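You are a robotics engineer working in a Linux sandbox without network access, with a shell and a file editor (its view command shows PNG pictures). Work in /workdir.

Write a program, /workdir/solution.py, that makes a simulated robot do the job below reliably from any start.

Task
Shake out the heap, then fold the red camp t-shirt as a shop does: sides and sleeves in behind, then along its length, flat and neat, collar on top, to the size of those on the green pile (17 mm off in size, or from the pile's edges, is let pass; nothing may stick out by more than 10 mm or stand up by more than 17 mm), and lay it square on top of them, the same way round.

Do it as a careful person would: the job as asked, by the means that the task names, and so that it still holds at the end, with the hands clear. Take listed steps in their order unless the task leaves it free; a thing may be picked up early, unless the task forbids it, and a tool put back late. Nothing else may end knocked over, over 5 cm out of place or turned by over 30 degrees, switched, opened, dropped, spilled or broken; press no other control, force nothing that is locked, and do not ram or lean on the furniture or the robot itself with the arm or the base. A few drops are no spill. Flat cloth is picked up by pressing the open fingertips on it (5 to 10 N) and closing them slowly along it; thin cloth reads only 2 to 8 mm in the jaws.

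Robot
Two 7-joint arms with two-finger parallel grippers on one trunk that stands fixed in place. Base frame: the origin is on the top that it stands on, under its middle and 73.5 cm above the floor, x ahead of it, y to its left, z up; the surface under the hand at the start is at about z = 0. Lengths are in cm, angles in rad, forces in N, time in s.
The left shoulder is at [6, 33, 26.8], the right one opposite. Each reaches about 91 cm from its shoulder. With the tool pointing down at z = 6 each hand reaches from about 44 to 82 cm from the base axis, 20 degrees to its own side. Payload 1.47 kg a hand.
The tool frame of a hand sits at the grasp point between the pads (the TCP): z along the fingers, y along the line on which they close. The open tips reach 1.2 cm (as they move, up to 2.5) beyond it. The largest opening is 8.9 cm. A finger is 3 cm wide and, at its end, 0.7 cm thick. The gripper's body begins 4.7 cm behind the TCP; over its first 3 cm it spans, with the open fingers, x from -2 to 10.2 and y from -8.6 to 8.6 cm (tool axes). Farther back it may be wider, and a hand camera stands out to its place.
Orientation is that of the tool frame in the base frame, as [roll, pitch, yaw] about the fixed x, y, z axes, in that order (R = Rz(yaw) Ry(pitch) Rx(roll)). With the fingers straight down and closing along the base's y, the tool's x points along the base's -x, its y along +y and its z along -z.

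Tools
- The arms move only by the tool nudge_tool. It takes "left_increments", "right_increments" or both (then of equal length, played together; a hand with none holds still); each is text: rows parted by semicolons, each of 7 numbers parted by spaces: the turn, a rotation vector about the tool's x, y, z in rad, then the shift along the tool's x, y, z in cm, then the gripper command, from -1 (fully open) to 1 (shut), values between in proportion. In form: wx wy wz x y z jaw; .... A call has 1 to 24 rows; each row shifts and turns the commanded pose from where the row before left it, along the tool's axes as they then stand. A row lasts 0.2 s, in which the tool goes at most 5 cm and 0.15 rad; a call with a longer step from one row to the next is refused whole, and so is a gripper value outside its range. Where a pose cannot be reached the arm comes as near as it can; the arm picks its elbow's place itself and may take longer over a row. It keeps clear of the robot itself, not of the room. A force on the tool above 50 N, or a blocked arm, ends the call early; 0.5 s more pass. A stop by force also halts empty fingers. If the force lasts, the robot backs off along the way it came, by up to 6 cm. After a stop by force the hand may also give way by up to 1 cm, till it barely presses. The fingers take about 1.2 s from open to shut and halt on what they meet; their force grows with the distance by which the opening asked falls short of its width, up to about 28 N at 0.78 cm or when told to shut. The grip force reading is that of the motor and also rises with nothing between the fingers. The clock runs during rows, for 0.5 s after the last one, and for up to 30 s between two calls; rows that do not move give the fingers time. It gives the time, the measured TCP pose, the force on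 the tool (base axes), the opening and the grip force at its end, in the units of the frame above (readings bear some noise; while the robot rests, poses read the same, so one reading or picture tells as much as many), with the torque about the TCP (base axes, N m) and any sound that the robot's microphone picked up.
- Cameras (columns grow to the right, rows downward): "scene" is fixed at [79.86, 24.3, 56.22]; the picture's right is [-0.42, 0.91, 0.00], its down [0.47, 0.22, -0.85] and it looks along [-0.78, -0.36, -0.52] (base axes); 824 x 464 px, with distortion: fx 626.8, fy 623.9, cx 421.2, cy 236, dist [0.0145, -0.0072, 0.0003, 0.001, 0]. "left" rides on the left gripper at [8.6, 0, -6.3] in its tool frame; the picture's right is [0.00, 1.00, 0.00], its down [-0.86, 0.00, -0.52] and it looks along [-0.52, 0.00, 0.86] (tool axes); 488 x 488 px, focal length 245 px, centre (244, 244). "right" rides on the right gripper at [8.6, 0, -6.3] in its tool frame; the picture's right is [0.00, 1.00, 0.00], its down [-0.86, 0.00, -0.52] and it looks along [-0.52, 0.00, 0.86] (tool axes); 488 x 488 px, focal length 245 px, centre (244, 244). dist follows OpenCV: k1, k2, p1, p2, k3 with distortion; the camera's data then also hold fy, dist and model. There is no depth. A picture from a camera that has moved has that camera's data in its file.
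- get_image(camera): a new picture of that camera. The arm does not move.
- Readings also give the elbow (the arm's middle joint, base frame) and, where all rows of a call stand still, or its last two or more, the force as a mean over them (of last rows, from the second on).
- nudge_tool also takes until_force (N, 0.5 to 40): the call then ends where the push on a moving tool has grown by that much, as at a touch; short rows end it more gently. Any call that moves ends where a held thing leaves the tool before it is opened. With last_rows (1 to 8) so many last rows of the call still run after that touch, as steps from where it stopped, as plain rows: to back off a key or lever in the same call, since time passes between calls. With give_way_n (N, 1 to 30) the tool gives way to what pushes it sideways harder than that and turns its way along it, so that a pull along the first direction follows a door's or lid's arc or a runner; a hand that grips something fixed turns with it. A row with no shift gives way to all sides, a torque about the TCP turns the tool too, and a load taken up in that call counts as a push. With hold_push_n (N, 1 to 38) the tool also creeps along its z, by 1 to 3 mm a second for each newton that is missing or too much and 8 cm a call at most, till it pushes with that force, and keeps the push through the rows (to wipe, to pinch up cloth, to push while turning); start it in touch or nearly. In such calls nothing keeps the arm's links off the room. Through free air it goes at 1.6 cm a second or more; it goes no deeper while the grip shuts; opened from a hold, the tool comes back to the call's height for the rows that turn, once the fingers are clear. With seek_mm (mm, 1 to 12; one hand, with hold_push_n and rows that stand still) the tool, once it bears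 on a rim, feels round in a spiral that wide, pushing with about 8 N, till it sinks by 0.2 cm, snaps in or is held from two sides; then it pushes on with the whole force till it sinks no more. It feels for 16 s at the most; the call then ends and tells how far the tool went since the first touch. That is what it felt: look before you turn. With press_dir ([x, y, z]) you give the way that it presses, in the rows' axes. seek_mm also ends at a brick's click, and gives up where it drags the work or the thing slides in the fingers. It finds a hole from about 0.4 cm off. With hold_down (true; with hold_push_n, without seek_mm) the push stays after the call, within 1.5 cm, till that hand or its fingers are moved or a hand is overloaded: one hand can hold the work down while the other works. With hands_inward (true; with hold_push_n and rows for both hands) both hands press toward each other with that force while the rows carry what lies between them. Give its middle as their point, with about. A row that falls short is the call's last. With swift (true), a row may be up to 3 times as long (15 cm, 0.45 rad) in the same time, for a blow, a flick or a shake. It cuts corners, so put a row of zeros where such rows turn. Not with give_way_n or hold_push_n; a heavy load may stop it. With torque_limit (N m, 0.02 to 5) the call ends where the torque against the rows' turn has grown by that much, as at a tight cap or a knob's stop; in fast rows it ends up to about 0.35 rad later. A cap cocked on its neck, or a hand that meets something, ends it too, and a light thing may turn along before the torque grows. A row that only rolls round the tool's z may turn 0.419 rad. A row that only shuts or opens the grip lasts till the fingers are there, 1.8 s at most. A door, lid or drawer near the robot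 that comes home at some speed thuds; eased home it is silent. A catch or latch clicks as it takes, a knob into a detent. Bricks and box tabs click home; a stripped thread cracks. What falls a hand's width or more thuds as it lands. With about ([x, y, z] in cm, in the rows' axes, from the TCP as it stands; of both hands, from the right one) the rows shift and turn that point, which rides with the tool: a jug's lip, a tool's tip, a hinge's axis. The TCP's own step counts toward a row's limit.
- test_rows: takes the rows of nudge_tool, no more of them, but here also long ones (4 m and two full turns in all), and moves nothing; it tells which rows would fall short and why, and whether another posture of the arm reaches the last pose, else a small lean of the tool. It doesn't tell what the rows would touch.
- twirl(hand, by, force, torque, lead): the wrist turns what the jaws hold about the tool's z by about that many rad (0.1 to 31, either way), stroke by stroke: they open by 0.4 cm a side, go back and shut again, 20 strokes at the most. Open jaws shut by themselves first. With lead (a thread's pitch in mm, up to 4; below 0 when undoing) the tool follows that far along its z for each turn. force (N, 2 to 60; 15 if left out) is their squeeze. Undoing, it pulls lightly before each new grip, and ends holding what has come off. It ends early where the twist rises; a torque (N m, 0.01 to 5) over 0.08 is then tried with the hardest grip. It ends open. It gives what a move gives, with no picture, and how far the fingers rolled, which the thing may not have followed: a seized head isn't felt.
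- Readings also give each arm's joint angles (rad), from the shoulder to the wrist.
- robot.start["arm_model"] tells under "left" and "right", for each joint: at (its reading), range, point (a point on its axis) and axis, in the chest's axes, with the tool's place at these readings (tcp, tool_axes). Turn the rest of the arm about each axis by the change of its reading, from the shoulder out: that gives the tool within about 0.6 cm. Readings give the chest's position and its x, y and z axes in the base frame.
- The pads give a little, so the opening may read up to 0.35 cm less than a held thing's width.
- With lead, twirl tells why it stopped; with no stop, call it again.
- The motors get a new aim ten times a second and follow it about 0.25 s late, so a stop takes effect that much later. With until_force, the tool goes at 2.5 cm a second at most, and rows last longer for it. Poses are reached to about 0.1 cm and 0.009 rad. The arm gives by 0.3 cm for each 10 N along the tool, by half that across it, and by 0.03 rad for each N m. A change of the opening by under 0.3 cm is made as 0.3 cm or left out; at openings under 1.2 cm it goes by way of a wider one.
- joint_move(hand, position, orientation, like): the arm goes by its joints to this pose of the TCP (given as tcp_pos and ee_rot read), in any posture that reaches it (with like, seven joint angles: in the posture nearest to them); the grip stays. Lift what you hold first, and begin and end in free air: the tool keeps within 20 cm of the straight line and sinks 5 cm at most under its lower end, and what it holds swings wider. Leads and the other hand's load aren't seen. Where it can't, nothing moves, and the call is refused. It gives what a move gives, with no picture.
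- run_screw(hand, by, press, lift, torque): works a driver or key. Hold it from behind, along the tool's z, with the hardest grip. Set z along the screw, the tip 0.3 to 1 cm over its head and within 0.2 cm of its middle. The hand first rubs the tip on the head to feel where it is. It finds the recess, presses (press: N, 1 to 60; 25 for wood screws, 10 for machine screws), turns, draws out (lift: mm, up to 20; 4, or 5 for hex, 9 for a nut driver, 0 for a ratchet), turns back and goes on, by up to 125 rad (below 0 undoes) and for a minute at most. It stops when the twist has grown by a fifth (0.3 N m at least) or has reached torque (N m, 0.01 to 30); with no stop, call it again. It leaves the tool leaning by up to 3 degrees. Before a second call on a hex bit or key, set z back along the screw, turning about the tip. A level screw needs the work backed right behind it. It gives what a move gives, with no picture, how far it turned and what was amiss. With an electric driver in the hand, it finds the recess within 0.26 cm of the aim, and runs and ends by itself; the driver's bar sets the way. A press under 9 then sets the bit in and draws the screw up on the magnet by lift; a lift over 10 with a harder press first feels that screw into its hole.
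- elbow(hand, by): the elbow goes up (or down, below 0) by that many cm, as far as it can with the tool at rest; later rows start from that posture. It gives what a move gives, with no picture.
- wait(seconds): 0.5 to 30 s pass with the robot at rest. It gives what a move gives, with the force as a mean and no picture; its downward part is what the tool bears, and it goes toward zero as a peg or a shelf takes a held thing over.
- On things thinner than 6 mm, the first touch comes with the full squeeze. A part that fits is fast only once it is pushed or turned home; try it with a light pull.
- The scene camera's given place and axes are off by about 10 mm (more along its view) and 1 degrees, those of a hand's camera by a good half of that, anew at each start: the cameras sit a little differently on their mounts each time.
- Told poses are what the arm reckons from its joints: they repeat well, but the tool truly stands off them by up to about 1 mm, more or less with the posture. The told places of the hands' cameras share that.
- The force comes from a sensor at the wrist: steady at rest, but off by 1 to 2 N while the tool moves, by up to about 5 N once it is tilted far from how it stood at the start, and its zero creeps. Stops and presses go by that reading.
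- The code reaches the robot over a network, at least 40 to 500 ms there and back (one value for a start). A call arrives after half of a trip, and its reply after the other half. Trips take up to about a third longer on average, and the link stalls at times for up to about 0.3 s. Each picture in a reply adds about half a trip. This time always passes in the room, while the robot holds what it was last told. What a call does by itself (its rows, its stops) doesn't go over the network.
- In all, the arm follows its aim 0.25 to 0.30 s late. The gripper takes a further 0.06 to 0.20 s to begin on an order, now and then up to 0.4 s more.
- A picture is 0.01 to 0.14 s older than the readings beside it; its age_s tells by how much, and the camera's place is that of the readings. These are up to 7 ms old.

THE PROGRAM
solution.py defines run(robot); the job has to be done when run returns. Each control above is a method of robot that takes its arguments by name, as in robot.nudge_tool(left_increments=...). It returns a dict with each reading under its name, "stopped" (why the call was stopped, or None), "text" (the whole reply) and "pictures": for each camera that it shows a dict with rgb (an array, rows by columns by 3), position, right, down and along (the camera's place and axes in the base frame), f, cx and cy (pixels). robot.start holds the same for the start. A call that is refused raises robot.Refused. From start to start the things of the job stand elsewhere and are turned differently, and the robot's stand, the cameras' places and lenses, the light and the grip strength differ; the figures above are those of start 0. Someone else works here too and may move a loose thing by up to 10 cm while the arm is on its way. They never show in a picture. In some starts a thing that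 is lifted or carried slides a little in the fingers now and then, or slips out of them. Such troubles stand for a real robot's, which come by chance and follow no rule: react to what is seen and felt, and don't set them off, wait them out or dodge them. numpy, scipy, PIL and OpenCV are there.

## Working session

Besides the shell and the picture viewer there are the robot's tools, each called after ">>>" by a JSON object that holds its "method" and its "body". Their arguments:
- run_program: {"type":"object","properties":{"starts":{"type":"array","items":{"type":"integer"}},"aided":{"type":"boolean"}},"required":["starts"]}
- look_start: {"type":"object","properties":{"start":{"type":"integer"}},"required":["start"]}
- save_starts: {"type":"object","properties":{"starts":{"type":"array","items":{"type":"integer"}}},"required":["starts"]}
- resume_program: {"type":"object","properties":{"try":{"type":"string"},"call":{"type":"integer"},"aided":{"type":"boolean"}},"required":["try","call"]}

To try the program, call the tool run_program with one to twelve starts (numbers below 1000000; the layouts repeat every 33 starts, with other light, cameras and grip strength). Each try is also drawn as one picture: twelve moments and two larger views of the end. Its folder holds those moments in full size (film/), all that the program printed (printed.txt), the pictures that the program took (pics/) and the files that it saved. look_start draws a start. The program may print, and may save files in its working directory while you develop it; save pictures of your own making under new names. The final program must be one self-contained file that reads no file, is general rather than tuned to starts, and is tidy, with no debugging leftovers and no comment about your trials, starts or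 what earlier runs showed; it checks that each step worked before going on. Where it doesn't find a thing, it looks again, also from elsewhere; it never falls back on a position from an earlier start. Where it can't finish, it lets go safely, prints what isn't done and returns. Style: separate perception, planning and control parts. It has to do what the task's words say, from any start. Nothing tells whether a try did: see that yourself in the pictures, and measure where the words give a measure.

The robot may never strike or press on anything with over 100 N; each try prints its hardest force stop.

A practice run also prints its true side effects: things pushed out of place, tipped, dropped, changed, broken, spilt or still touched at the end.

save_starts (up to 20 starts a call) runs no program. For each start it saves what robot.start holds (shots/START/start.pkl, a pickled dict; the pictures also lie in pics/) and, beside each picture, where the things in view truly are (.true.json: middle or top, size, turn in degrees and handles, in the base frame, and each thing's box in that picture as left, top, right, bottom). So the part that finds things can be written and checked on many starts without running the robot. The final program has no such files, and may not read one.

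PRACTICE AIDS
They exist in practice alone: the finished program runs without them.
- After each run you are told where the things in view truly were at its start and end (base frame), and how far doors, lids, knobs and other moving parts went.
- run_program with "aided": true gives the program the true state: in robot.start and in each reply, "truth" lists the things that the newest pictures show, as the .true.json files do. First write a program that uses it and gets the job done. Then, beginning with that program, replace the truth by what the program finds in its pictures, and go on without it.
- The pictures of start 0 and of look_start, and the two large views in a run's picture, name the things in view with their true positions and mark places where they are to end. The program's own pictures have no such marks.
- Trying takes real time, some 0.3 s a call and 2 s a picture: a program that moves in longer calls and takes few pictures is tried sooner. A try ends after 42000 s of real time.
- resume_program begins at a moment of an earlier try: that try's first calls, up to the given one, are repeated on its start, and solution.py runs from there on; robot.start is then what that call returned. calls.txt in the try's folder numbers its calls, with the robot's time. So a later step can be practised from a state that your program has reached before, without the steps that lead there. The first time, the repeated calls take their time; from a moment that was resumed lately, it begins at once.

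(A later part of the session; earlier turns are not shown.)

```bash
cd /workdir; cat src/d2_moves.py src/e_control.py
```

```text
# ---------------------------------------------------------------- planning: grips and paths

CORNER_HANG, HEM_HANG = 32.0, 40.0  # how far the shirt hangs down from two far corners, and from its hem
PACKET_HANG, SCOOP = 16.4, rad(20)  # the packet is gripped this far from its fold, with the fingers leaning in
UNHOOK = [(0.7, 0.3), (1.5, 0.8), (4.5, 0.8), (5.0, 5.0)]  # how the fingers come out from under the packet


@dataclass
class Pinch:
    """Where the open fingers press on the cloth, and how far the hand travels while they shut."""
    xy: np.ndarray
    travel: np.ndarray
    yaw: float
    gap: float
    lean: np.ndarray
    hover: float
    floor: float = 0.0

    def above(self, hand, z):
        return pose_at(hand, self.xy, self.floor + z, self.yaw, self.gap, self.lean)

    def shut(self, hand):
        return self.above(hand, 0.3).shifted(self.travel, gap=0.0)


def edge_pinch(edge, inward, yaw, inset, hover=0.6, scoop=0.0):
    """The inner finger holds the cloth down while the outer one sweeps its edge up against it."""
    gap = inset + 1.5
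    return Pinch(edge + inward * (inset - gap / 2), inward * (gap / 2 - 0.15), yaw, gap, inward * scoop, hover)


def corner_pinch(hand, corner, yaw, depth, floor=0.0):
    """Both fingers gather the cloth behind a corner; a leaning hand closes where they stand level."""
    tip, inward = corner
    xy = tip + inward * (2.0 + depth)
    if np.linalg.norm(reach_lean(hand, [*xy, floor], NO_LEAN)) > rad(4):
        yaw = near_angle(easy_yaw(hand, xy), yaw, math.pi)
    return Pinch(xy, np.zeros(2), yaw, 4.0, NO_LEAN, 1.2, floor)


@dataclass
class Move:
    """Pinches, and the legs that follow from the poses in which the hands then are."""
    pinches: dict
    path: Callable

    def approach(self):
        return [{hand: pinch.above(hand, CLEAR_HEIGHT) for hand, pinch in self.pinches.items()},
                {hand: pinch.above(hand, pinch.hover + 3.5) for hand, pinch in self.pinches.items()},
                {"rows": 3, **{hand: pinch.above(hand, pinch.hover) for hand, pinch in self.pinches.items()}}]

    def preview(self):
        held = {hand: pinch.shut(hand) for hand, pinch in self.pinches.items()}
        return [held] + self.path(held)

    def suits_wrists(self):
        return all(abs(wrist_turn(hand, pose)) < 3.0 for leg in self.preview() for hand, pose in leg.items())


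def arc(held, ends, rise, steps=10):
    """Legs over half an ellipse from the held poses to the end poses, as a fold needs them."""
    def pose(hand, share):
        start, end = held[hand], ends[hand]
        plain = start.blend(end, share)
        xy = start.xy + (end.xy - start.xy) * (1 - math.cos(math.pi * share)) / 2
        z = plain.tip[2] + rise * np.linalg.norm(end.xy - start.xy) / 2 * math.sin(math.pi * share)
        return pose_at(hand, xy, z, plain.yaw, 0.0, plain.lean)

    return [{hand: pose(hand, (i + 1) / steps) for hand in held} for i in range(steps)]


def line_yaws(places, site):
    """Yaws that close across the line between two places and keep the wrists in range on to the site."""
    line = heading(places[LEFT] - places[RIGHT])
    turn = near_angle(heading(perp(site.ahead)) - line, 0.0, 2 * math.pi)
    return {hand: near_angle(line, (easy_yaw(hand, xy) + easy_yaw(hand, site.at(SIDE[hand] * 16, 6)) - turn) / 2, math.pi)
            for hand, xy in places.items()}


def line_poses(site, held, width, along, z):
    """Both hands on a line across the site, turned along with the cloth that they hold."""
    across = heading(perp(site.ahead))
    turn = near_angle(across - heading(held[LEFT].xy - held[RIGHT].xy), 0.0, 2 * math.pi)
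    poses = {}
    for hand in HANDS:
        yaw, easy = near_angle(across, held[hand].yaw + turn, math.pi), easy_yaw(hand, site.at(SIDE[hand] * 18, 12))
        poses[hand] = pose_at(hand, site.at(SIDE[hand] * width / 2, along), z,
                              yaw if abs(yaw - easy) < 2.3 else near_angle(yaw, easy, math.pi))
    return poses


def hoist(site, hang):
    """The path that lifts what two hands hold until it hangs free over the site."""
    def path(held):
        width = np.linalg.norm(held[LEFT].xy - held[RIGHT].xy)
        return [{hand: moved(hand, pose, z=7) for hand, pose in held.items()},
                line_poses(site, held, width, 22, hang + 9)]

    return path


def lay_legs(site, held, width, hang):
    """Legs that lay the hanging cloth down toward the robot and draw it a little, to smooth it."""
    return [line_poses(site, held, width - less, along, z)
            for less, along, z in [(0.8, hang + 4, hang + 3), (0.8, hang, hang - 2), (0.8, 4, 3), (1.8, 0, 0.8)]]


def sweep_off(way):
    """How opening fingers leave an edge that they have laid down: how far out and how far up."""
    return [(-0.6, 0.0), (way, 0.0), (way + 1, 3.0)]


def retreats(hand, pose, way, steps):
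    """Ways for an opening hand to leave the cloth by the given steps; the later ones need less room."""
    for share in (1.0, 0.6, 0.3, 0.0):
        yield [{hand: moved(hand, pose, share * out * way, up, gap=2.0)} for out, up in steps]


def corner_lifts(corners, site, hang, depth):
    """Ways to take two corners and hang the shirt from them."""
    corners = dict(zip(HANDS, sorted(corners, key=lambda corner: -site.local(corner[0])[0])))
    yaws = line_yaws({hand: tip for hand, (tip, _) in corners.items()}, site)
    for turn in (0.0, 0.8, -0.8):
        yield Move({hand: corner_pinch(hand, corners[hand], yaws[hand] + turn * SIDE[hand], depth) for hand in HANDS},
                   hoist(site, hang))


def hem_lifts(cloth, hem, site, depth):
    """Ways to take the hem beside its corners and hang the shirt from it."""
    edges = {}
    for hand in HANDS:
        out = perp(hem.ahead) * SIDE[hand] * np.sign(hem.ahead @ site.ahead)
        edges[hand] = cloth.edge(cloth.edge(hem.at(0, 2), out) - 1.8 * out, -hem.ahead)
    yaws = line_yaws(edges, site)
    for flipped in ((), (RIGHT,), (LEFT,)):
        turned = {hand: yaw - (hand in flipped) * math.copysign(math.pi, yaw - easy_yaw(hand, edges[hand]))
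                  for hand, yaw in yaws.items()}
        yield Move({hand: edge_pinch(edges[hand], hem.ahead, turned[hand], 3.0 + depth) for hand in HANDS},
                   hoist(site, HEM_HANG))


def bundle_lays(corner, site, depth, floor):
    """Ways for the right hand to take a corner, to lift it clear and to trail the shirt across the site."""
    easy = (easy_yaw(RIGHT, corner[0]) + easy_yaw(RIGHT, site.at(0, 14))) / 2
    for turn in (0.0, 0.8, -0.8):
        def path(held):
            yaw = near_angle(heading(perp(site.ahead)), (held[RIGHT].yaw + 2 * easy) / 3, math.pi)
            return [{RIGHT: moved(RIGHT, held[RIGHT], z=14)}, {RIGHT: pose_at(RIGHT, site.at(8, 15), 56, yaw)}]

        yaw = near_angle(heading(corner[1]) + turn, easy, math.pi)
        yield Move({RIGHT: corner_pinch(RIGHT, corner, yaw, depth, floor)}, path)


def trail_legs(site, yaw):
    return [{RIGHT: pose_at(RIGHT, site.at(across, 16), z, yaw)} for across, z in [(30, 52), (-20, 5), (-28, 2)]]


def put_down_legs(hand, pose, site):
    """Legs that bring whatever one hand still holds back onto the table."""
    yaw = easy_yaw(hand, site.at(0, 15))
    return [{hand: moved(hand, pose, z=max(0.0, 30 - pose.tip[2]))}] + [
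        {hand: pose_at(hand, site.at(SIDE[hand] * across, 15), z, yaw)} for across, z in [(-8, 54), (14, 3)]]


def tip_lifts(corner, holding, site, depth):
    """Ways for the left hand to take the far tip of what the right one holds, and to hang the shirt from both."""
    yaw = line_yaws({LEFT: corner[0], RIGHT: holding.xy}, site)[LEFT]
    for turn in (0.0, 0.8, -0.8):
        yield Move({LEFT: corner_pinch(LEFT, corner, yaw + turn, depth)},
                   lambda held: hoist(site, CORNER_HANG)({**held, RIGHT: holding}))


def sleeve_pulls(cloth, spread, depth):
    """Ways to draw both sleeves out to where they belong."""
    frame = spread.frame()

    def path(held):
        goals = {hand: spread.at(SIDE[hand] * 22.6, 30.6) for hand in HANDS}
        return [{hand: pose_at(hand, pose.xy + share * (goals[hand] - pose.xy), z, pose.yaw) for hand, pose in held.items()}
                for share, z in [(0.35, 2.2), (1.0, 0.9)]]

    for camera in (frame.ahead, -frame.ahead):
        pinches = {}
        for hand in HANDS:
            out = frame.outward(hand)
            edge = cloth.edge(sleeve_tip(cloth, spread, hand) - 1.5 * frame.ahead, out, 0.8)
            inset = np.clip(abs(frame.local(edge)[0]) - HALF_WIDTH, 1.7, 2.2)
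            pinches[hand] = edge_pinch(edge, -out, camera_yaw(hand, edge, camera), inset + depth)
        yield Move(pinches, path)


def side_folds(cloth, spread, side, half_width, depth):
    """Ways to fold one side and its sleeve over the back, the best one first."""
    frame = spread.frame()
    out, line = frame.outward(side), frame.at(SIDE[side] * half_width, 0)
    hem = cloth.edge(spread.at(SIDE[side] * HALF_WIDTH, 3.0), out)
    sleeve = cloth.edge(spread.at(SIDE[side] * SLEEVE_TIP[0], SLEEVE_TIP[1] - 0.7), out, 0.8)
    for tilt in (1.0, 0.5, 0.0):
        for at_sleeve in (side, other(side)):
            # edge, inset, and at the end: height, slack and lean
            parts = {other(at_sleeve): (hem, 1.8, 1.6, -0.5, rad(30) * tilt),
                     at_sleeve: (sleeve, 2.2, 1.9, -0.8, rad(15) * tilt)}

            def path(held, parts=parts):
                ends = {hand: Pose(np.array([*(held[hand].xy + out * (2 * (line - held[hand].xy) @ out + slack)), z]),
                                   held[hand].yaw, out * lean, 0.0)
                        for hand, (_, _, z, slack, lean) in parts.items()}
                return arc(held, ends, 0.7)

            yield Move({hand: edge_pinch(edge, -out, camera_yaw(hand, edge, frame.ahead), inset + depth)
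                        for hand, (edge, inset, *_) in parts.items()}, path)


def end_pinches(cloth, strip, end, inset):
    """Ways to pinch the two corners of the strip's collar end (1) or hem end (-1)."""
    way = end * strip.ahead
    for cameras in ((LEFT, RIGHT), (RIGHT, RIGHT), (LEFT, LEFT)):
        pinches = {}
        for hand, camera in zip(HANDS, cameras):
            out = strip.outward(hand)
            edge = cloth.edge(cloth.edge(strip.at(0, end * (strip.length / 2 - 5)), out) - 1.8 * out, way, 0.5)
            pinches[hand] = edge_pinch(edge, -way, camera_yaw(hand, edge, strip.outward(camera)), inset, hover=1.2)
        yield pinches


def strip_draws(cloth, strip, way, depth):
    """Ways to draw the strip in by its hem, so that its shoulders come onto the table."""
    hem = strip.at(0, -strip.length / 2)
    for pinches, aside in product(end_pinches(cloth, strip, -1, 2.6 + depth), (0.0, 0.5, 1.0)):
        shift = -way * strip.ahead - [0, np.clip(hem[1], -way, way) * aside]
        yield Move(pinches, lambda held, shift=shift: [{hand: moved(hand, pose, shift, 0.5) for hand, pose in held.items()}])


def length_folds(cloth, strip, length, depth):
    """Ways to fold the collar end over the hem so that the packet has the given length."""
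    ahead, hem = strip.ahead, strip.at(0, -strip.length / 2)
    overshoot = 2 * length - strip.length + 2.6
    least = next(draw for draw in range(40) if (hem + draw * ahead)[0] > 20)
    for pinches, draw, tilt in product(end_pinches(cloth, strip, 1, 3.0 + depth), least + np.array([0, 4, 8]), (20, 10)):
        def path(held, draw=draw, tilt=tilt):
            held = {hand: moved(hand, pose, ahead * draw, 1.0 if draw else 0.0) for hand, pose in held.items()}
            ends = {}
            for hand, pose in held.items():
                across, along = strip.local(pose.xy - ahead * draw)
                end = strip.at(across, draw - along - overshoot)
                ends[hand] = Pose(np.array([*end, 2.0]), pose.yaw, ahead * rad(tilt), 0.0)
            return [held] + arc(held, ends, 0.8, 14)

        yield Move(pinches, path)


def carry_poses(frame, packet, held, along, z, pitch, roll):
    """The hands as they gripped the packet, were it at frame and shifted along it; their wrists stay apart."""
    turn = near_angle(heading(frame.ahead) - heading(packet.ahead), 0.0, 2 * math.pi)
    lean, poses = frame.ahead * pitch + perp(frame.ahead) * roll, {}
    for hand in (LEFT, RIGHT):
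        wanted = lean - frame.outward(hand) * SCOOP
        xy = frame.at(*(packet.local(held[hand].xy) + [0, along]))
        poses[hand] = pose_at(hand, xy, z, held[hand].yaw + turn, 0.0, wanted)
        lean = lean + poses[hand].lean - wanted
    return poses


def packet_lifts(cloth, packet, depth):
    """Ways to scoop up the packet by its sides, near the collar, and to let it hang."""
    def path(held):
        return [carry_poses(packet, packet, held, along, z, 0, 0) for along, z in
                [(5, 8), (PACKET_HANG - 3, PACKET_HANG - 1), (PACKET_HANG - 3, PACKET_HANG + 10)]]

    for pitch in (0, -8, 8):
        pinches = {}
        for hand in HANDS:
            out = packet.outward(hand)
            edge = cloth.edge(packet.at(0, packet.length / 2 - PACKET_HANG), out)
            pinch = edge_pinch(edge, -out, camera_yaw(hand, edge, packet.ahead), 2.8 + depth, 1.8, SCOOP)
            pinches[hand] = replace(pinch, lean=pinch.lean + packet.ahead * rad(pitch))
        yield Move(pinches, path)


def stackings(packet, held, pile):
    """Paths that lay the hanging packet on the pile, from its fold on; held is where it was gripped."""
    for pitch in (0, -15, 15, -30):
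        for roll in (0, -15, 15):
            yield [carry_poses(pile, packet, held, along, PILE_TOP + z, rad(pitch), rad(roll)) for along, z in
                   [(PACKET_HANG - 0.5, PACKET_HANG + 4), (PACKET_HANG - 0.5, PACKET_HANG + 1), (2.0, 5.4), (0.0, 1.3)]]


# ---------------------------------------------------------------- control

WIDEST = 8.9


class Arms:
    """Moves the hands through poses and notices stops and poses that were not reached."""

    def __init__(self, robot):
        self.robot, self.reply = robot, robot.start
        self.asked = {hand: self.gap(hand) if self.gap(hand) > 1.5 else 0.0 for hand in HANDS}

    def gap(self, hand):
        return self.reply[hand + "_finger_gap"]

    def force(self, hand):
        return np.array(self.reply[hand + "_wrist_force"], float)

    def pose(self, hand):
        """The measured pose, with the opening that was last asked for."""
        axes = Rotation.from_euler("xyz", self.reply[hand + "_ee_rot"]).as_matrix()
        tip = np.array(self.reply[hand + "_tcp_pos"], float) + FINGER * axes[:, 2]
        lean = unit(axes[:2, 2]) * math.acos(min(1.0, -axes[2, 2]))
        wound = easy_yaw(hand, tip) + SIDE[hand] * self.reply[hand + "_joint angles"][6]
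        yaw = near_angle(heading(-(leaning(lean).T @ axes)[:2, 0]), wound, 2 * math.pi)
        return Pose(tip, yaw, lean, self.asked[hand])

    def poses(self, hands):
        return {hand: self.pose(hand) for hand in hands}

    def track(self, legs, step, turn):
        """Each hand's poses, row by row. A leg maps hands to poses and may name its least "rows"."""
        track = {hand: [self.pose(hand)] for hand in HANDS if any(hand in leg for leg in legs)}
        for leg in legs:
            spans = {hand: (poses[-1], leg.get(hand, poses[-1])) for hand, poses in track.items()}
            rows = max([leg.get("rows", 1)] + [a.rows_to(b, step, turn) for a, b in spans.values()])
            for hand, (a, b) in spans.items():
                track[hand] += [a.blend(b, (i + 1) / rows) for i in range(rows)]
        return track

    @staticmethod
    def increments(track, first, last):
        def row(a, b):
            axes = a.axes()
            numbers = [*Rotation.from_matrix(axes.T @ b.axes()).as_rotvec(), *(axes.T @ (b.tcp() - a.tcp())),
                       np.clip(1 - 2 * b.gap / WIDEST, -1, 1)]
            return " ".join(f"{number:.5f}" for number in numbers)

        return {hand + "_increments": ";".join(map(row, poses[first:last], poses[first + 1:last + 1]))
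                for hand, poses in track.items()}

    def can_reach(self, legs):
        track = self.track([{hand: leg[hand] for hand in HANDS if hand in leg} for leg in legs], 200.0, 1.6)
        reply = self.robot.test_rows(**self.increments(track, 0, 24))
        return not any("fall short" in key for key in reply)

    def move(self, legs, step=4.6, turn=0.14, slack=1.5, **options):
        """Runs the legs; returns False where until_force ended them."""
        track = self.track(legs, step, turn)
        count = len(next(iter(track.values()))) - 1
        share = math.ceil(count / math.ceil(count / 24))
        for first in range(0, count, share):
            last = min(first + share, count)
            try:
                self.reply = self.robot.nudge_tool(**self.increments(track, first, last), **options)
            except self.robot.Refused as refusal:
                raise Setback(str(refusal)) from refusal
            self.asked.update({hand: poses[last].gap for hand, poses in track.items()})
            if self.reply["stopped"]:
                if "until_force" in options and "left the tool" not in self.reply["stopped"]:
                    return False
                raise Setback(self.reply["stopped"])
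            for hand, poses in track.items():
                if np.linalg.norm(self.pose(hand).tip - poses[last].tip) > slack:
                    raise Setback(f"the {hand} hand did not reach its place")
        return True

    def swing(self, hand, pose):
        """Takes a hand to a pose by the joints, elbow up, unless the arm finds no way."""
        try:
            self.reply = self.robot.joint_move(hand=hand, position=pose.tcp().tolist(), like=posture(hand, pose),
                                               orientation=Rotation.from_matrix(pose.axes()).as_euler("xyz").tolist())
        except self.robot.Refused:
            return
        if self.reply["stopped"]:
            raise Setback(self.reply["stopped"])

    def raise_elbows(self):
        for hand in HANDS:
            if abs(self.reply[hand + "_joint angles"][2]) > 0.8:
                with suppress(self.robot.Refused):
                    self.reply = self.robot.elbow(hand=hand, by=25)

    def picture(self, hand):
        return self.robot.get_image(camera=hand)["pictures"][hand]


class Hands(Arms):
    """The gestures with cloth: pinching, carrying, shaking, stretching and letting go."""

    def shut(self):
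        return [hand for hand in HANDS if self.asked[hand] == 0]

    def empty(self):
        return [hand for hand in self.shut() if self.gap(hand) < 0.12]

    def travel(self, leg):
        """Takes the free hands up and on to the given poses, or else aside; tells whether they got there."""
        free = self.poses(hand for hand in HANDS if hand not in self.shut())
        low = {hand: moved(hand, pose, z=CLEAR_HEIGHT - pose.tip[2])
               for hand, pose in free.items() if pose.tip[2] < CLEAR_HEIGHT - 2}
        if low:
            self.move([low], slack=math.inf)
        goals = {hand: leg.get(hand) or parked(hand) for hand in sorted(free, key=lambda hand: (hand in leg, -free[hand].tip[2]))}

        def away():
            return {hand: pose for hand, pose in goals.items() if self.pose(hand).rows_to(pose, 1.5, 0.1) > 1}

        for _ in range(2):
            for hand, pose in away().items():
                self.swing(hand, pose)
        if away() and self.can_reach([away()]):
            self.move([away()], slack=math.inf)
            self.raise_elbows()
        return not any(hand in leg for hand in away())

    def first_reachable(self, paths):
        for legs in paths:
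            if self.can_reach(legs):
                return legs
        raise Setback("the arms do not reach")

    def take(self, moves):
        """Pinches the cloth for the first move that is within reach, and gives that move's path."""
        for move in moves:
            if move.suits_wrists() and self.travel(move.approach()[0]) and self.can_reach(move.preview()):
                break
        else:
            raise Setback("the arms do not reach")
        self.move(move.approach()[1:])
        now = self.poses(move.pinches)
        shut = {hand: pose.shifted(move.pinches[hand].travel, gap=0.0) for hand, pose in now.items()}
        self.move([{"rows": 3, **now}, {"rows": 6, **shut}, {"rows": 1}], hold_push_n=6, slack=math.inf)
        held = self.poses(move.pinches)
        if self.empty():
            self.open(held)
            raise Miss("the fingers did not get hold of the cloth")
        return move.path(held)

    def carry(self, legs, **options):
        finished = self.move(legs, **{"slack": 4.0, **options})
        if self.empty():
            raise Setback("the shirt slipped out of the fingers")
        return finished

    def shake(self, stroke):
        up = self.poses(self.shut())
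        down = {hand: moved(hand, pose, z=-stroke) for hand, pose in up.items()}
        self.carry([down, {"rows": 1}, up, {"rows": 1}] * 2, step=14.0, turn=0.4, swift=True)

    def width(self):
        return float(np.linalg.norm(self.pose(LEFT).xy - self.pose(RIGHT).xy))

    def stretch(self, widest):
        """Parts the hands until the cloth between them is just taut, or to the given width."""
        across, slack_forces = unit(self.pose(LEFT).xy - self.pose(RIGHT).xy), self.force(RIGHT) - self.force(LEFT)
        for _ in range(4):
            pull = (self.force(RIGHT) - self.force(LEFT) - slack_forces)[:2] @ across / 2
            spare = (widest - self.width()) / 2
            if pull > 0.8 or spare < 0.2:
                break
            self.carry([{hand: moved(hand, pose, SIDE[hand] * spare * across) for hand, pose in self.poses(HANDS).items()}],
                       step=0.4, until_force=1.8)
        return self.width()

    def open(self, hands):
        """Opens the fingers where they are and lifts them off."""
        now = self.poses(hands)
        self.move([{"rows": 3, **{hand: pose.shifted(z=0.2, gap=3.0) for hand, pose in now.items()}},
                   {hand: moved(hand, pose, z=3.0, gap=3.0) for hand, pose in now.items()}], step=1.6, slack=math.inf)

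    def release(self, ways, steps):
        """Opens the fingers a little and takes them off the cloth, each hand its own way."""
        legs = [{"rows": 3}] + [{} for _ in steps[1:]]
        for hand, way in ways.items():
            options = list(retreats(hand, self.pose(hand), way, steps))
            for leg, part in zip(legs, next(filter(self.can_reach, options), options[-1])):
                leg.update(part)
        self.move(legs, step=1.6, slack=math.inf)
```

```bash
cd /workdir; cat src/f_job.py; cat dev/cap.py dev/wrap.py
```

```text
# ---------------------------------------------------------------- the job

ATTEMPTS = 14
ROUNDING = np.array([0.5, 0.8])  # a folded shirt is this much wider and longer than its top looks


class Job:
    """The steps of the job. Each begins with a look that checks what the step before has left."""

    def __init__(self, robot):
        self.hands = Hands(robot)
        self.mounts = self.table = self.room = self.airing = self.folding = self.spread = None
        self.places = {}
        self.leeway = 1.0

    # looking

    def survey(self):
        pictures = []
        for leg in SURVEY:
            self.hands.travel(leg)
            pictures += [(hand, self.hands.picture(hand)) for hand in HANDS]
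        self.mounts = calibrate(pictures)
        views = [View(hand, picture, self.mounts[hand]) for hand, picture in pictures]
        self.table = find_table(views)
        for colour in ("red", "green"):
            found = filter(None, (find_cloth(view, 4.0, colour, grow(self.table, 3)) for view in views))
            best = max(found, key=lambda cloth: (cloth.whole, area(cloth.mask)), default=None)
            self.places[colour] = best.middle() if best else np.array(LOOKOUTS[0], float)

    def look(self, xy, height, turn):
        hand = LEFT if xy[1] > 14 or RIGHT in self.hands.shut() else RIGHT
        self.hands.travel({hand: view_pose((*xy, height), SIDE[hand] * math.pi + turn)})
        return View(hand, self.hands.picture(hand), self.mounts[hand])

    def seek(self, colour, z, height, turn=0.0):
        """Finds a shirt from straight above, where it was last or else from other places."""
        for xy in [self.places[colour]] + LOOKOUTS:
            cloth = find_cloth(self.look(xy, height, turn), z, colour, grow(self.table, 6))
            for _ in range(2):
                if cloth and not (cloth.whole and np.linalg.norm(cloth.middle() - xy) < height / 7):
                    xy = cloth.middle()
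                    cloth = find_cloth(self.look(xy, height, turn), z, colour, grow(self.table, 6))
            if cloth:
                self.places[colour] = np.asarray(xy, float)
                return cloth
        raise Lost(f"no {colour} cloth is to be seen on the table")

    def shirt(self, site, z, height=58.0):
        return self.seek("red", z, height, heading(site.ahead))

    def locate_pile(self):
        for turn in (0.0, 0.6, -0.6):
            cloth = self.seek("green", PILE_TOP - 0.6, 50.0, turn)
            if cloth.whole and 280 < area(cloth.mask) < 520 and area(cloth.printed) > 25:
                box = cloth.folded_box()
                width, length = ROUNDING + [box.width, box.length]
                self.room = Room(self.table, replace(box, width=width, length=length))
                return
        raise Setback("the top of the green pile is not in full view")

    def flat_shirt(self, sides=HANDS):
        """The shirt as it lies on its front at the folding site, and how much of its outline is in place."""
        cloth = self.shirt(self.folding, 0.5)
        share = 0.0
        hem = self.spread.frame() if self.spread else find_hem(cloth, -self.folding.ahead)
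        if cloth.shows_front():
            raise Setback("the shirt lies on its back")
        if hem:
            self.spread, share = fit_spread(cloth, hem, self.table, sides)
        return cloth, share

    def demand(self, what, error, limit):
        """Asks for neatness; after each refusal the next folding is judged a little more mildly."""
        print(f"{what}: {error:.1f} cm off")
        if error > limit * self.leeway:
            self.leeway += 0.15
            raise Setback(f"{what} is not neat enough")

    # opening out

    def persist(self, step, *arguments):
        """Repeats a step whose pinch has missed, each time deeper into the cloth."""
        for depth in (0.0, 0.5, 1.0):
            try:
                return step(*arguments, depth)
            except Miss:
                continue
        raise Setback("the fingers do not get hold of the cloth")

    def trail(self, depth):
        """Lifts the shirt by one tip, shakes it and trails it over the table. Tells whether that was a true corner."""
        cloth = self.shirt(self.airing, 1.0)
        corner, floor = self.room.first_grip(cloth, self.airing)
        self.hands.carry(self.hands.take(bundle_lays(corner, self.airing, depth, floor)))
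        self.hands.shake(12.0)
        self.hands.carry(trail_legs(self.airing, self.hands.pose(RIGHT).yaw), slack=10.0)
        self.places["red"] = self.airing.at(-4, 15)
        return area(cloth.mask) > 750

    def take_far_tip(self, depth):
        holding = self.hands.pose(RIGHT)
        view = self.look(self.airing.at(10, 15), 50.0, heading(self.airing.ahead))
        cloth = find_cloth(view, 0.6, "red", grow(self.table, 6))
        if not cloth:
            raise Setback("the shirt has not come along")
        corner = cloth.corner(lambda points: np.linalg.norm(points - holding.xy, axis=1))
        self.hands.carry(self.hands.take(tip_lifts(corner, holding, self.airing, depth)))

    def take_sleeves(self, depth):
        """The draped shirt's farthest tip is a sleeve; of its near corners the other sleeve is the farther from it."""
        cloth = self.shirt(self.airing, 0.6)
        far = cloth.corner(lambda points: self.airing.local(points)[:, 1] + 0.3 * np.abs(self.airing.local(points)[:, 0]))
        ends = [cloth.corner(lambda points: points @ (self.airing.outward(hand) - 0.5 * self.airing.ahead)) for hand in HANDS]
        near = max(ends, key=lambda end: np.linalg.norm(end[0] - far[0]))
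        self.hands.carry(self.hands.take(corner_lifts([far, near], self.airing, CORNER_HANG, depth)))

    def take_hem(self, site, outward, depth):
        cloth = self.shirt(site, 0.6)
        hem = find_hem(cloth, outward)
        if not hem:
            raise Setback("the hem does not lie free")
        self.hands.carry(self.hands.take(hem_lifts(cloth, hem, self.folding, depth)))

    def drape(self, site, widest, hang):
        """Stretches and shakes the shirt that hangs from both hands, and lays it down toward the robot."""
        width = self.hands.stretch(widest)
        self.hands.shake(7.0)
        self.hands.raise_elbows()
        self.hands.carry(lay_legs(site, self.hands.poses(HANDS), width, hang), step=3.6, slack=6.0)
        self.hands.release({hand: -site.ahead for hand in HANDS}, sweep_off(3.2))
        self.places["red"], self.spread = site.at(0, hang / 2), None

    def open_out(self):
        """From any state to one in which the hem lies free on the far side."""
        if not self.persist(self.trail):
            self.hands.release({RIGHT: self.airing.outward(RIGHT)}, sweep_off(2.0))
            self.persist(self.trail)
        self.persist(self.take_far_tip)
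        self.drape(self.airing, 47.0, CORNER_HANG)
        cloth = self.shirt(self.airing, 0.6)
        if not find_hem(cloth, self.airing.ahead):
            if cloth.shows_front():
                raise Setback("the shirt would come to lie on its back")
            if area(cloth.mask) < 650:
                raise Setback("the shirt has not come open")
            self.persist(self.take_sleeves)
            self.drape(self.airing, 47.0, CORNER_HANG)

    def pull_sleeves(self, depth):
        cloth, _ = self.flat_shirt()
        self.hands.carry(self.hands.take(sleeve_pulls(cloth, self.spread, depth)), step=1.2)
        self.hands.release({hand: self.spread.frame().outward(hand) for hand in HANDS}, sweep_off(3.0))

    def smooth_out(self):
        """Draws the sleeves out where need be; tells whether the shirt then lies flat."""
        for least_cover in (0.93, 0.86, 0.78):
            cloth, share = self.flat_shirt()
            if share < 0.8:
                return False
            print(f"laid out: {share:.2f} of the outline is in place, sleeves {sleeve_cover(cloth, self.spread):.2f}")
            if sleeve_cover(cloth, self.spread) > least_cover:
                return True
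            if least_cover > 0.8:
                self.persist(self.pull_sleeves)
        return False

    def lay_flat(self):
        for site, side in [(self.airing, 1), (self.folding, -1), (self.folding, -1)]:
            self.persist(self.take_hem, site, side * site.ahead)
            self.drape(self.folding, 28.8, HEM_HANG)
            if self.smooth_out():
                return
        raise Setback("the shirt does not lie flat")

    # folding

    def fold_side(self, side, depth):
        half = self.room.pile.width / 2
        cloth, _ = self.flat_shirt(HANDS if side == RIGHT else [LEFT])
        if side == LEFT:
            self.demand("the first side", side_error(cloth, self.spread.frame(), RIGHT, half), 1.5)
        self.hands.carry(self.hands.take(side_folds(cloth, self.spread, side, half, depth)), step=3.5)
        self.hands.release({hand: -self.spread.frame().outward(side) for hand in HANDS}, sweep_off(2.2))

    def strip(self):
        cloth = self.shirt(self.folding, 0.8)
        strip = find_strip(cloth, self.spread.frame().ahead)
        self.demand("the width", abs(strip.width - self.room.pile.width), 1.8)
        return cloth, strip

    def draw_in(self, depth):
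        """Where the shoulders hang over the table's edge, draws the strip back."""
        cloth, strip = self.strip()
        hem = strip.at(0, -strip.length / 2)
        shoulders = np.array([hem + (LENGTH - 2) * strip.ahead + 7.5 * strip.outward(hand) for hand in HANDS])
        overhang = -sample(self.room.to_edge, shoulders).min()
        if overhang > 1.0:
            self.hands.carry(self.hands.take(strip_draws(cloth, strip, overhang + 1.0, depth)), step=1.5)
            self.hands.release({hand: -strip.ahead for hand in HANDS}, sweep_off(2.0))

    def fold_length(self, depth):
        cloth, strip = self.strip()
        self.hands.carry(self.hands.take(length_folds(cloth, strip, self.room.pile.length, depth)), step=3.5)
        self.places["red"] = (self.hands.pose(LEFT).xy + self.hands.pose(RIGHT).xy) / 2 + 8 * strip.ahead
        self.hands.release({hand: -strip.ahead for hand in HANDS}, sweep_off(4.0))

    def packet(self, z):
        cloth = self.seek("red", z, 40.5 + z)
        if not cloth.shows_front():
            raise Setback("the shirt's front is not on top")
        packet, pile = cloth.folded_box(), self.room.pile
        self.demand("the size", max(abs(packet.width - pile.width), abs(packet.length - pile.length)), 1.6)
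        return cloth, packet

    def stack(self, depth):
        self.locate_pile()
        cloth, packet = self.packet(1.5)
        lift = self.hands.take(packet_lifts(cloth, packet, depth))
        held, pile = self.hands.poses(HANDS), self.room.pile
        self.hands.carry(lift, step=3.5)
        legs = self.hands.first_reachable(stackings(packet, held, pile))
        self.places["red"] = pile.centre
        self.hands.carry(legs[:2], step=3.0)
        self.hands.raise_elbows()
        self.hands.carry(legs[2:], step=2.0)
        self.hands.release({hand: pile.outward(hand) for hand in HANDS}, UNHOOK)

    def inspect(self):
        packet, pile = self.packet(PILE_TOP + 1.5)[1], self.room.pile
        corners = np.array([[1, 1], [1, -1], [-1, 1], [-1, -1]]) / 2
        errors = [pile.local(packet.at(*corner * [packet.width, packet.length])) - corner * [pile.width, pile.length]
                  for corner in corners]
        self.demand("the place on the pile", np.abs(errors).max(), 1.6)

    # the whole

    def attempt(self):
        if not self.room:
            self.locate_pile()
        self.airing, self.folding = self.room.airing_site(), self.room.folding_site()
        self.open_out()
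        self.lay_flat()
        for side in (RIGHT, LEFT):
            self.persist(self.fold_side, side)
        self.persist(self.draw_in)
        self.persist(self.fold_length)
        self.persist(self.stack)
        self.inspect()

    def put_down(self):
        """Lays down what the hands still hold and takes them clear."""
        holding = [hand for hand in self.hands.shut() if hand not in self.hands.empty()]
        carrier = next((hand for hand in holding[::-1] if self.hands.pose(hand).tip[2] > 14), None)
        for _ in range(3):
            try:
                others = [hand for hand in self.hands.shut() if hand != carrier]
                if others:
                    self.hands.open(others)
                self.hands.travel({})
                if carrier in self.hands.shut():
                    self.hands.move(put_down_legs(carrier, self.hands.pose(carrier), self.airing), slack=math.inf)
                    self.hands.open([carrier])
                    self.places["red"] = self.airing.at(0, 15)
                return self.hands.travel({})
            except Setback as setback:
                print("While letting go:", setback)


def run(robot):
    job = Job(robot)
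    try:
        job.survey()
        for _ in range(ATTEMPTS):
            try:
                job.attempt()
            except Setback as setback:
                print("Starting again:", setback)
                job.put_down()
            else:
                job.put_down()
                print("The red shirt lies folded on the green pile.")
                return
        print("Not done: the red shirt does not lie neatly folded on the green pile.")
    except (Lost, Setback) as trouble:
        job.put_down()
        print(f"Not done, the shirt is not folded and stacked: {trouble}.")
NEW_CAP,CAP,STRICT,SCAN=2000,4300,False,True
def EXTRA(s):
    P=s.room.pile; H=s.hands; hand=LEFT if P.centre[0]>33 else RIGHT
    for group in ([(-6.5,9),(0,9),(6.5,9)],[(6,-7.5),(0,-8),(-6,-7.5),(0,-2)]):
        for i,p in enumerate(group):
            xy=P.at(*p); yaw=near_angle(heading(P.ahead),easy_yaw(hand,P.centre),math.pi)
            if i==0: H.travel({hand:pose_at(hand,xy,16,yaw,3.0)})
            H.move([{hand:pose_at(hand,xy,PILE_TOP+5,yaw,3.0)},{hand:pose_at(hand,xy,PILE_TOP+2.6,yaw,3.0)}],step=3,slack=9)
            H.move([{hand:pose_at(hand,xy,PILE_TOP-0.3,yaw,3.0)}],step=0.5,slack=9,until_force=9)
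            H.move([{hand:pose_at(hand,xy,PILE_TOP+5,yaw,3.0)}],step=3,slack=9)
        s.scan(P.centre,38,heading(P.ahead),9)
_run, _Job = run, Job
class Cap(Exception): pass
class Job(_Job):
    def real(s): return _tm.time()-s.hands.robot.t0
    def survey(s):
        super().survey(); r=s.hands.robot
        r.notes.update(mounts=s.mounts,table=np.packbits(s.table))
    def note(s):
        if s.room and s.airing: s.hands.robot.notes.update(pile=vars(s.room.pile),airing=vars(s.airing),folding=vars(s.folding))
    def open_out(s):
        s.note()
        if s.real()>NEW_CAP: raise Cap
        super().open_out()
    def shirt(s,*a,**k):
        if s.real()>CAP: raise Cap
        return super().shirt(*a,**k)
    def demand(s,what,error,limit):
        if STRICT: return super().demand(what,error,limit)
        print(f"{what}: {error:.1f} cm off")
    def scan(s,xy,height,turn,base):
        for k in (0,-1,1):
            hand=LEFT if xy[1]>14 else RIGHT
            s.hands.travel({hand:view_pose((*(xy+k*base*perp(direction(turn))),height),SIDE[hand]*math.pi+turn)}); s.hands.picture(hand)
    def fold_length(s,depth):
        if SCAN and depth==0: s.scan(s.spread.at(0,21),44,heading(s.folding.ahead),11)
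        super().fold_length(depth)
    def stack(s,depth):
        if SCAN and depth==0: s.scan(s.places["red"]+[2,0],33,heading(s.folding.ahead),9)
        super().stack(depth); s.note()
    def inspect(s):
        super().inspect(); P=s.room.pile
        if SCAN: s.scan(P.centre,38,heading(P.ahead),9)
        if EXTRA: EXTRA(s)
def run(robot):
    global print
    robot=Spy(robot); print=lambda *a: robot.log("##",*a)
    try: _run(robot)
    except Cap: print("CAP")
    except Exception:
        import traceback; print("CRASH",traceback.format_exc())
    finally: _pk.dump(robot.rec,open("rec.pkl","wb"))
```

View /workdir/start0/pics/000_scene.png

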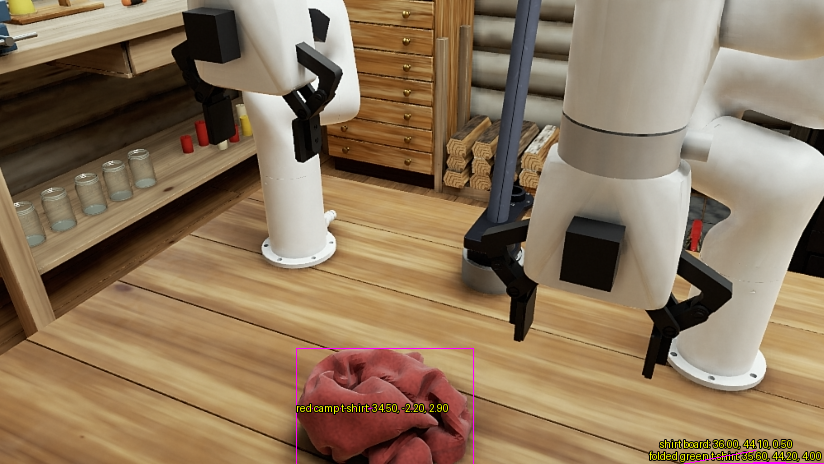

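```bash
cd /workdir; ls; ls runs 2>/dev/null | tail -20; cat dev/spy.py dev/wrap.py | head -60; cat dev/sv.py dev/geo.py dev/reg.py dev/mock.py dev/sites.py; nproc
```

```text
__pycache__
dev
mk.sh
old
pics
runs
shots
solution.py
src
start0
028_start29
028_start3
028_start4
028_start6
028_start8
028_start9
029_start8
030_start6
031_start34
031_start35
031_start36
031_start38
031_start40
031_start43
031_start45
031_start47
031_start51
031_start58
031_start62
031_start64
import pickle as _pk, time as _tm, sys as _sys
class Spy:
    "development wrapper: logs calls and truth to files"
    def __init__(s,robot):
        s.r=robot; s.start=robot.start; s.Refused=robot.Refused; s.n=0; s.t0=_tm.time(); s.f=open("log.txt","w"); s.rec=[]; s.truth=None; s.pile=None; s.notes={}
        s.take(robot.start); s.rec.append(dict(n=0,kind="start",truth=robot.start.get("truth"),notes=s.notes))
    def take(s,rep):
        for t in rep.get("truth") or []:
            if "red" in t["name"]: s.truth=t
            if "green" in t["name"] and t["centre"][2]>3: s.pile=t
    def log(s,*a): s.f.write(" ".join(map(str,a))+"\n"); s.f.flush()
    def tag(s):
        f=_sys._getframe(2); names=[]
        while f and f.f_code.co_name!="run":
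            if f.f_code.co_name not in("move","picture","<listcomp>","<dictcomp>","<genexpr>"): names.append(f.f_code.co_name)
            f=f.f_back
        return "/".join(names[:2][::-1])
    def __getattr__(s,name):
        fn=getattr(s.r,name)
        def call(**kw):
            try: rep=fn(**kw)
            except s.Refused as e:
                s.log(f"[-] REFUSED {name} {s.tag()}",kw.get("hand"),[round(x) for x in kw.get("position",[])],str(e)[:100]); raise
            s.n+=1; s.take(rep); tag=s.tag()
            if name=="get_image":
                s.log(f"[{s.n}] look {kw['camera']} {tag}",s.truth and [s.truth[k] for k in("own_corners","neck","lies_open","top_z")])
                s.rec.append(dict(n=s.n,kind="look",tag=tag,cam=kw["camera"],truth=rep.get("truth")))
                _pk.dump(s.rec,open("rec.pkl","wb"))
            elif name=="test_rows":
                s.log(f"[{s.n}] test {tag}",*[k[0]+" "+v[v.find("("):][:110] for k,v in rep.items() if "fall short" in k])
            elif "t" in rep:
                s.log(f"[{s.n}] {tag} t={rep['t']} real={_tm.time()-s.t0:.0f}",*[f"| {h[0]} {[round(x,1) for x in rep[h+'_tcp_pos']]} F{rep[h+'_wrist_force']} g{rep[h+'_finger_gap']} e{rep[h+'_elbow'][2]:.0f} j{rep[h+'_joint angles'][2]:.1f},{rep[h+'_joint angles'][6]:.1f}".replace(", ",",") for h in ("left","right")],
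                      "STOP "+str(rep["stopped"])[:150] if rep["stopped"] else "",*[l[:220] for l in rep["text"].split("\n") if "short" in l or "sound" in l or "slid" in l])
            return rep
        return call
_run, _Job = run, Job
class Cap(Exception): pass
class Job(_Job):
    def real(s): return _tm.time()-s.hands.robot.t0
    def survey(s):
        super().survey(); r=s.hands.robot
        r.notes.update(mounts=s.mounts,table=np.packbits(s.table))
    def note(s):
        if s.room and s.airing: s.hands.robot.notes.update(pile=vars(s.room.pile),airing=vars(s.airing),folding=vars(s.folding))
    def open_out(s):
        s.note()
        if s.real()>NEW_CAP: raise Cap
        super().open_out()
    def shirt(s,*a,**k):
        if s.real()>CAP: raise Cap
        return super().shirt(*a,**k)
    def demand(s,what,error,limit):
        if STRICT: return super().demand(what,error,limit)
        print(f"{what}: {error:.1f} cm off")
    def scan(s,xy,height,turn,base):
        for k in (0,-1,1):
            hand=LEFT if xy[1]>14 else RIGHT
            s.hands.travel({hand:view_pose((*(xy+k*base*perp(direction(turn))),height),SIDE[hand]*math.pi+turn)}); s.hands.picture(hand)
    def fold_length(s,depth):
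        if SCAN and depth==0: s.scan(s.spread.at(0,21),44,heading(s.folding.ahead),11)
from sh import *
"calibrated top views of runs: sv.py COLS WIDTH run[:first[:last]] ..."
cols=int(sys.argv[1]); ims=[]
for a in sys.argv[2:]:
    d,*rg=a.split(':'); d='/workdir/runs/'+d.replace('_','_start'); lo,hi=([int(x) for x in rg]+[0,9999][len(rg):])
    rec=pickle.load(open(d+'/rec.pkl','rb')); M=rec[0].get('notes',{}).get('mounts'); L=list(looks(d))
    for i,(f,r,t) in enumerate(L):
        lab=d.split('start')[-1]+' #'+str(r['n'])
        if 'survey' in r['tag'] or not lo<=r['n']<=hi: continue
        if i+1<len(L) and L[i+1][1]['n']<=r['n']+2 and L[i+1][1]['tag']==r['tag'] and r['cam']!='scene' and t and L[i+1][2] and L[i+1][2]['own_corners']==t['own_corners'] and not os.environ.get('ALL'): continue
        if r['cam']=='scene':
            im=cv2.imread(f); im=cv2.resize(im,(600,338)); im=np.pad(im,((0,202),(0,0),(0,0))); cv2.putText(im,lab,(5,22),0,0.7,(255,255,255),2); ims.append(im); continue
        v=View(r['cam'],load(f),M[r['cam']])
        if v.axes[2,2]>-0.6 or v.eye[2]<35:
            im=np.pad(cv2.resize(cv2.imread(f),(540,540)),((0,0),(0,60),(0,0))); cv2.putText(im,lab,(5,22),0,0.7,(255,255,255),2); ims.append(im); continue
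        if 'pile' in r['tag']: continue
        im=top(v,t,lab) if v.eye[2]>48.5 else top(v,t,lab,half=(16.2,18),res=0.06,z=6.6 if t and t['top_z']>6.5 else 1.8)
        g=[q for q in r['truth'] or [] if 'green' in q['name'] and q['centre'][2]>3]
        if g and v.eye[2]<48.5:
            B=Box(np.array(g[0]['centre'][:2]),direction(rad(g[0]['yaw']+90)),18.9,22.9)
            Q=np.array([B.at(a*9.45,b*11.45) for a,b in((1,1),(1,-1),(-1,-1),(-1,1))])
            cv2.polylines(im,[((Q-v.eye[:2]+[16.2,18])[:,::-1]/0.06).round().astype(np.int32)],True,(255,255,0),1)
        ims.append(im)
mont(ims,cols,min(600,1900//cols),'/workdir/dev/m.png')
"fold geometry: strip before the length fold, packet, place on the pile"
import sys,re; sys.path.insert(0,'/workdir/dev')
from sh import *
for d in sorted(sum((glob.glob('/workdir/runs/'+p) for p in sys.argv[1:]),[])):
    rec=pickle.load(open(d+'/rec.pkl','rb')); N=rec[0]['notes']; T=np.unpackbits(N['table']).reshape(MAP_SHAPE)>0; out=[]; last=None
    for f,r,t in [x for x in looks(d) if 'seek' in x[1]['tag']]:
        v=View(r['cam'],load(f),N['mounts'][r['cam']])
        if not t or (t['own_corners'],v.eye[2]>54)==last: continue
        if v.eye[2]>54 and 0.5<t['lies_open']<0.6:
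            c=find_cloth(v,0.8,'red',grow(T,6))
            if not c.whole or c.shows_front(): continue
            b=find_strip(c,N['folding']['ahead'])
            if b.width>25: continue
            w=[np.linalg.norm(c.edge(b.at(0,a),b.outward(LEFT))-c.edge(b.at(0,a),b.outward(RIGHT))) for a in (-17,-5,5,13)]
            out.append(f"strip#{r['n']} z{t['top_z']} L{b.length:.1f} w{np.round(w,1)} neck{b.local(np.array(t['neck'][:2])).round(1)}")
        elif v.eye[2]<48.5 and t['lies_open']<0.36:
            c=find_cloth(v,v.eye[2]-40.5,'red',grow(T,6))
            if not c.shows_front(): continue
            b=c.folded_box(); s=f"packet#{r['n']} z{t['top_z']} {b.width:.1f}x{b.length:.1f}"
            g=[q for q in r['truth'] or [] if 'green' in q['name'] and q['centre'][2]>3]
            if t['top_z']>6.5 and g:
                G=Frame(np.array(g[0]['centre'][:2]),direction(rad(g[0]['yaw']-90))); q=G.local(GRID[c.mask])
                s+=f" off{G.local(b.centre).round(1)} {np.degrees(heading(b.ahead)-heading(G.ahead)):.0f}deg edges R{q[:,0].min()+9.45:.1f} L{q[:,0].max()-9.45:.1f} collar{q[:,1].min()+11.45:.1f} fold{q[:,1].max()-11.45:.1f}"
            out.append(s)
        else: continue
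        last=(t['own_corners'],v.eye[2]>54)
    if out: print(d.split('/')[-1],*out,sep='\n    ')
"regression of the pile's and the packet's detection on saved pictures"
import sys; sys.path.insert(0,'/workdir/dev')
from sh import *
E=[]
for d in sorted(sum((glob.glob('/workdir/runs/'+p) for p in sys.argv[1:]),[])):
    rec=pickle.load(open(d+'/rec.pkl','rb')); N=rec[0]['notes']; T=np.unpackbits(N['table']).reshape(MAP_SHAPE)>0; out=[]
    for k,(f,r,t) in enumerate([x for x in looks(d) if 'seek' in x[1]['tag']]):
        v=View(r['cam'],load(f),N['mounts'][r['cam']])
        g=[q for q in r['truth'] or [] if 'green' in q['name'] and q['centre'][2]>3]
        if k<2 and abs(v.eye[2]-50)<1.5 and g:
            c=find_cloth(v,PILE_TOP-0.6,'green',grow(T,6))
            if area(c.printed)<25: out.append(f"NO PRINT {area(c.mask):.0f}"); continue
            b=c.folded_box(); e=b.local(np.array(g[0]['centre'][:2])); dy=np.degrees(heading(b.ahead))+90-g[0]['yaw']
            out.append(f"pile a{area(c.mask):.0f} p{area(c.printed):.0f} {b.width:.1f}x{b.length:.1f} e{np.round(e,1)} {dy:.1f}")
        elif v.eye[2]<48.5 and t and t['lies_open']<0.36:
            c=find_cloth(v,v.eye[2]-40.5,'red',grow(T,6))
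            b=c.folded_box() if c.shows_front() else None
            out.append(f"packet#{r['n']} a{area(c.mask):.0f} p{area(c.printed):.0f} "+(f"{b.width:.1f}x{b.length:.1f}" if b else "NO PRINT"))
    print(d.split('/')[-1],*out,sep=' | ')
import sys,pickle; sys.path.insert(0,'/workdir')
import solution as S; from solution import *
L=pickle.load(open('/workdir/dev/layouts.pkl','rb')); l=L[int(sys.argv[1])]
class Mock:
    class Refused(Exception): pass
    def __init__(s):
        s.start=pickle.load(open('/workdir/shots/8/start.pkl','rb')); s.rep={k:v for k,v in s.start.items()}; s.t=0
    def nudge_tool(s,**k):
        r=dict(s.rep); r['stopped']=None; r['text']=''; r['t']=s.t
        for h in HANDS:
            if h+'_increments' not in k: continue
            R=Rotation.from_euler('xyz',r[h+'_ee_rot']).as_matrix(); p=np.array(r[h+'_tcp_pos'],float); j=list(r[h+'_joint angles']); rows=k[h+'_increments'].split(';'); assert len(rows)<=24
            for row in rows:
                v=np.array(row.split(),float); m=3 if k.get('swift') else 1
                assert np.linalg.norm(v[3:6])<=5*m and np.linalg.norm(v[:3])<=.15*m,(row,k)
                a=heading(p[:2]-SHOULDER[h]); p=p+R@v[3:6]; R=R@Rotation.from_rotvec(v[:3]).as_matrix(); j[6]+=SIDE[h]*(-v[2]-(heading(p[:2]-SHOULDER[h])-a))
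            r[h+'_tcp_pos']=list(p); r[h+'_ee_rot']=Rotation.from_matrix(R).as_euler('xyz'); r[h+'_joint angles']=j; r[h+'_finger_gap']=max(0.3,(1-v[6])/2*8.9)
        s.t+=len(rows)*.2+.7; s.rep=r
        f=sys._getframe(1); n=[]
        while f: n.append(f.f_code.co_name); f=f.f_back
        if '-v' in sys.argv: print(f"{s.t:.0f}",'/'.join(n[1:4][::-1]),len(rows),*[(np.round(r[h+'_tcp_pos']).tolist(),round(r[h+'_joint angles'][6],1)) for h in HANDS])
        return r
    def joint_move(s,hand,position,orientation,like):
        r=dict(s.rep); r['stopped']=None; r['text']=''; s.t+=3; r['t']=s.t
        r[hand+'_tcp_pos']=position; r[hand+'_ee_rot']=orientation; r[hand+'_joint angles']=like; s.rep=r
        if '-v' in sys.argv: print(f"{s.t:.0f} swing",hand,np.round(position),round(like[6],1))
        return r
    def elbow(s,hand,by): return s.rep
    def wait(s,seconds): return s.rep
    def test_rows(s,**k): return {}
    def get_image(s,camera): return {"pictures":{camera:s.start['pictures'][camera]}}
def poly(F,pts,white=None):
    m=np.zeros(MAP_SHAPE,np.uint8); cv2.fillPoly(m,[to_cell(np.array([F.at(*p) for p in pts])).round().astype(np.int32)],1)
    return Cloth(m>0,distance_map(F.at(*white))<4 if white else m>9,True)
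P=Box(l["pile"][0],-l["pile"][1],*l["pile"][2:]); rect=lambda w,a,b:[[w,a],[w,b],[-w,b],[-w,a]]
def survey(s):
    s.table=np.unpackbits(l['table']).reshape(MAP_SHAPE)>0; s.mounts={h:np.zeros(6) for h in HANDS}; s.places={"red":np.array([40,-5.]),"green":P.centre}
    for leg in SURVEY: s.hands.travel(leg)
Job.survey=survey; cnt={}
def fc(view,z,colour,within):
    f=sys._getframe(1); n=[]
    while f:
        n.append(f.f_code.co_name)
        if 'self' in f.f_locals and isinstance(f.f_locals['self'],Job): J=f.f_locals['self']; loc=f.f_locals if f.f_code.co_name=='fold_side' else locals().get('loc',{})
        f=f.f_back
    if colour=='green': return poly(P,rect(9,-10.8,10.8),(0,4))
    A,F=J.airing,J.folding
    if 'trail' in n or 'take_far_tip' in n: return poly(A,[[18,15],[0,22],[-28,15],[0,8]])
    if 'take_sleeves' in n or 'open_out' in n: return poly(A,[[24,-1],[-25,-1],[-14,27],[6,19]])
    if 'take_hem' in n: return poly(Frame(A.at(0,31),-A.ahead),OUTLINE)
    if 'inspect' in n: return poly(P,rect(9.3,-11,11),(0,4))
    if 'packet' in n: return poly(F,rect(9.3,-4,18.3),(0,12))
    if 'strip' in n: return poly(F,rect(9.3,-2,39))
    if 'smooth_out' in n:
        cnt['p']=cnt.get('p',0)+1
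        if cnt['p']<=2: return poly(F,np.clip(OUTLINE,[-19,-9],[19,99])-[0,2])
    if loc.get('side')==LEFT: return poly(F,np.clip(OUTLINE,[-9.3,-9],[99,99])-[0,2])
    return poly(F,OUTLINE-[0,2])
S.find_cloth=fc; S.ATTEMPTS=2
run(Mock())
import sys,time; sys.path.insert(0,'/workdir/dev')
from sh import *
exec("".join(open(f'/workdir/src/{n}.py').read() for n in ('d0_pose','d1_sites')))
L=pickle.load(open('/workdir/dev/layouts.pkl','rb')); ims=[]
for n in map(int,sys.argv[1:]):
    l=L[n]; T=np.unpackbits(l['table']).reshape(MAP_SHAPE)>0; B=Box(l["pile"][0],-l["pile"][1],*l["pile"][2:]); t=time.time(); R=Room(T,B); a,f=R.airing_site(),R.folding_site()
    print(n,a.centre,round(math.degrees(heading(a.ahead))),f.centre,round(math.degrees(heading(f.ahead))),round(time.time()-t,1))
    im=np.zeros(MAP_SHAPE+(3,),np.uint8); im[T]=(90,140,180); im[R.to_pile<0]=(60,160,60); im[R.to_robot<0]=255
    for F,pts,c in ((a,mirrored([[26,-1],[18,31]]),(255,0,0)),(f,OUTLINE-[0,2],(0,0,255))):
        cv2.polylines(im,[to_cell(np.array([F.at(*p) for p in pts])).round().astype(np.int32)],True,c,3)
    cv2.putText(im,str(n),(600,430),0,1.8,(0,255,255),3); ims.append(im)
mont(ims,4,470,'/workdir/dev/m.png')
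2
```

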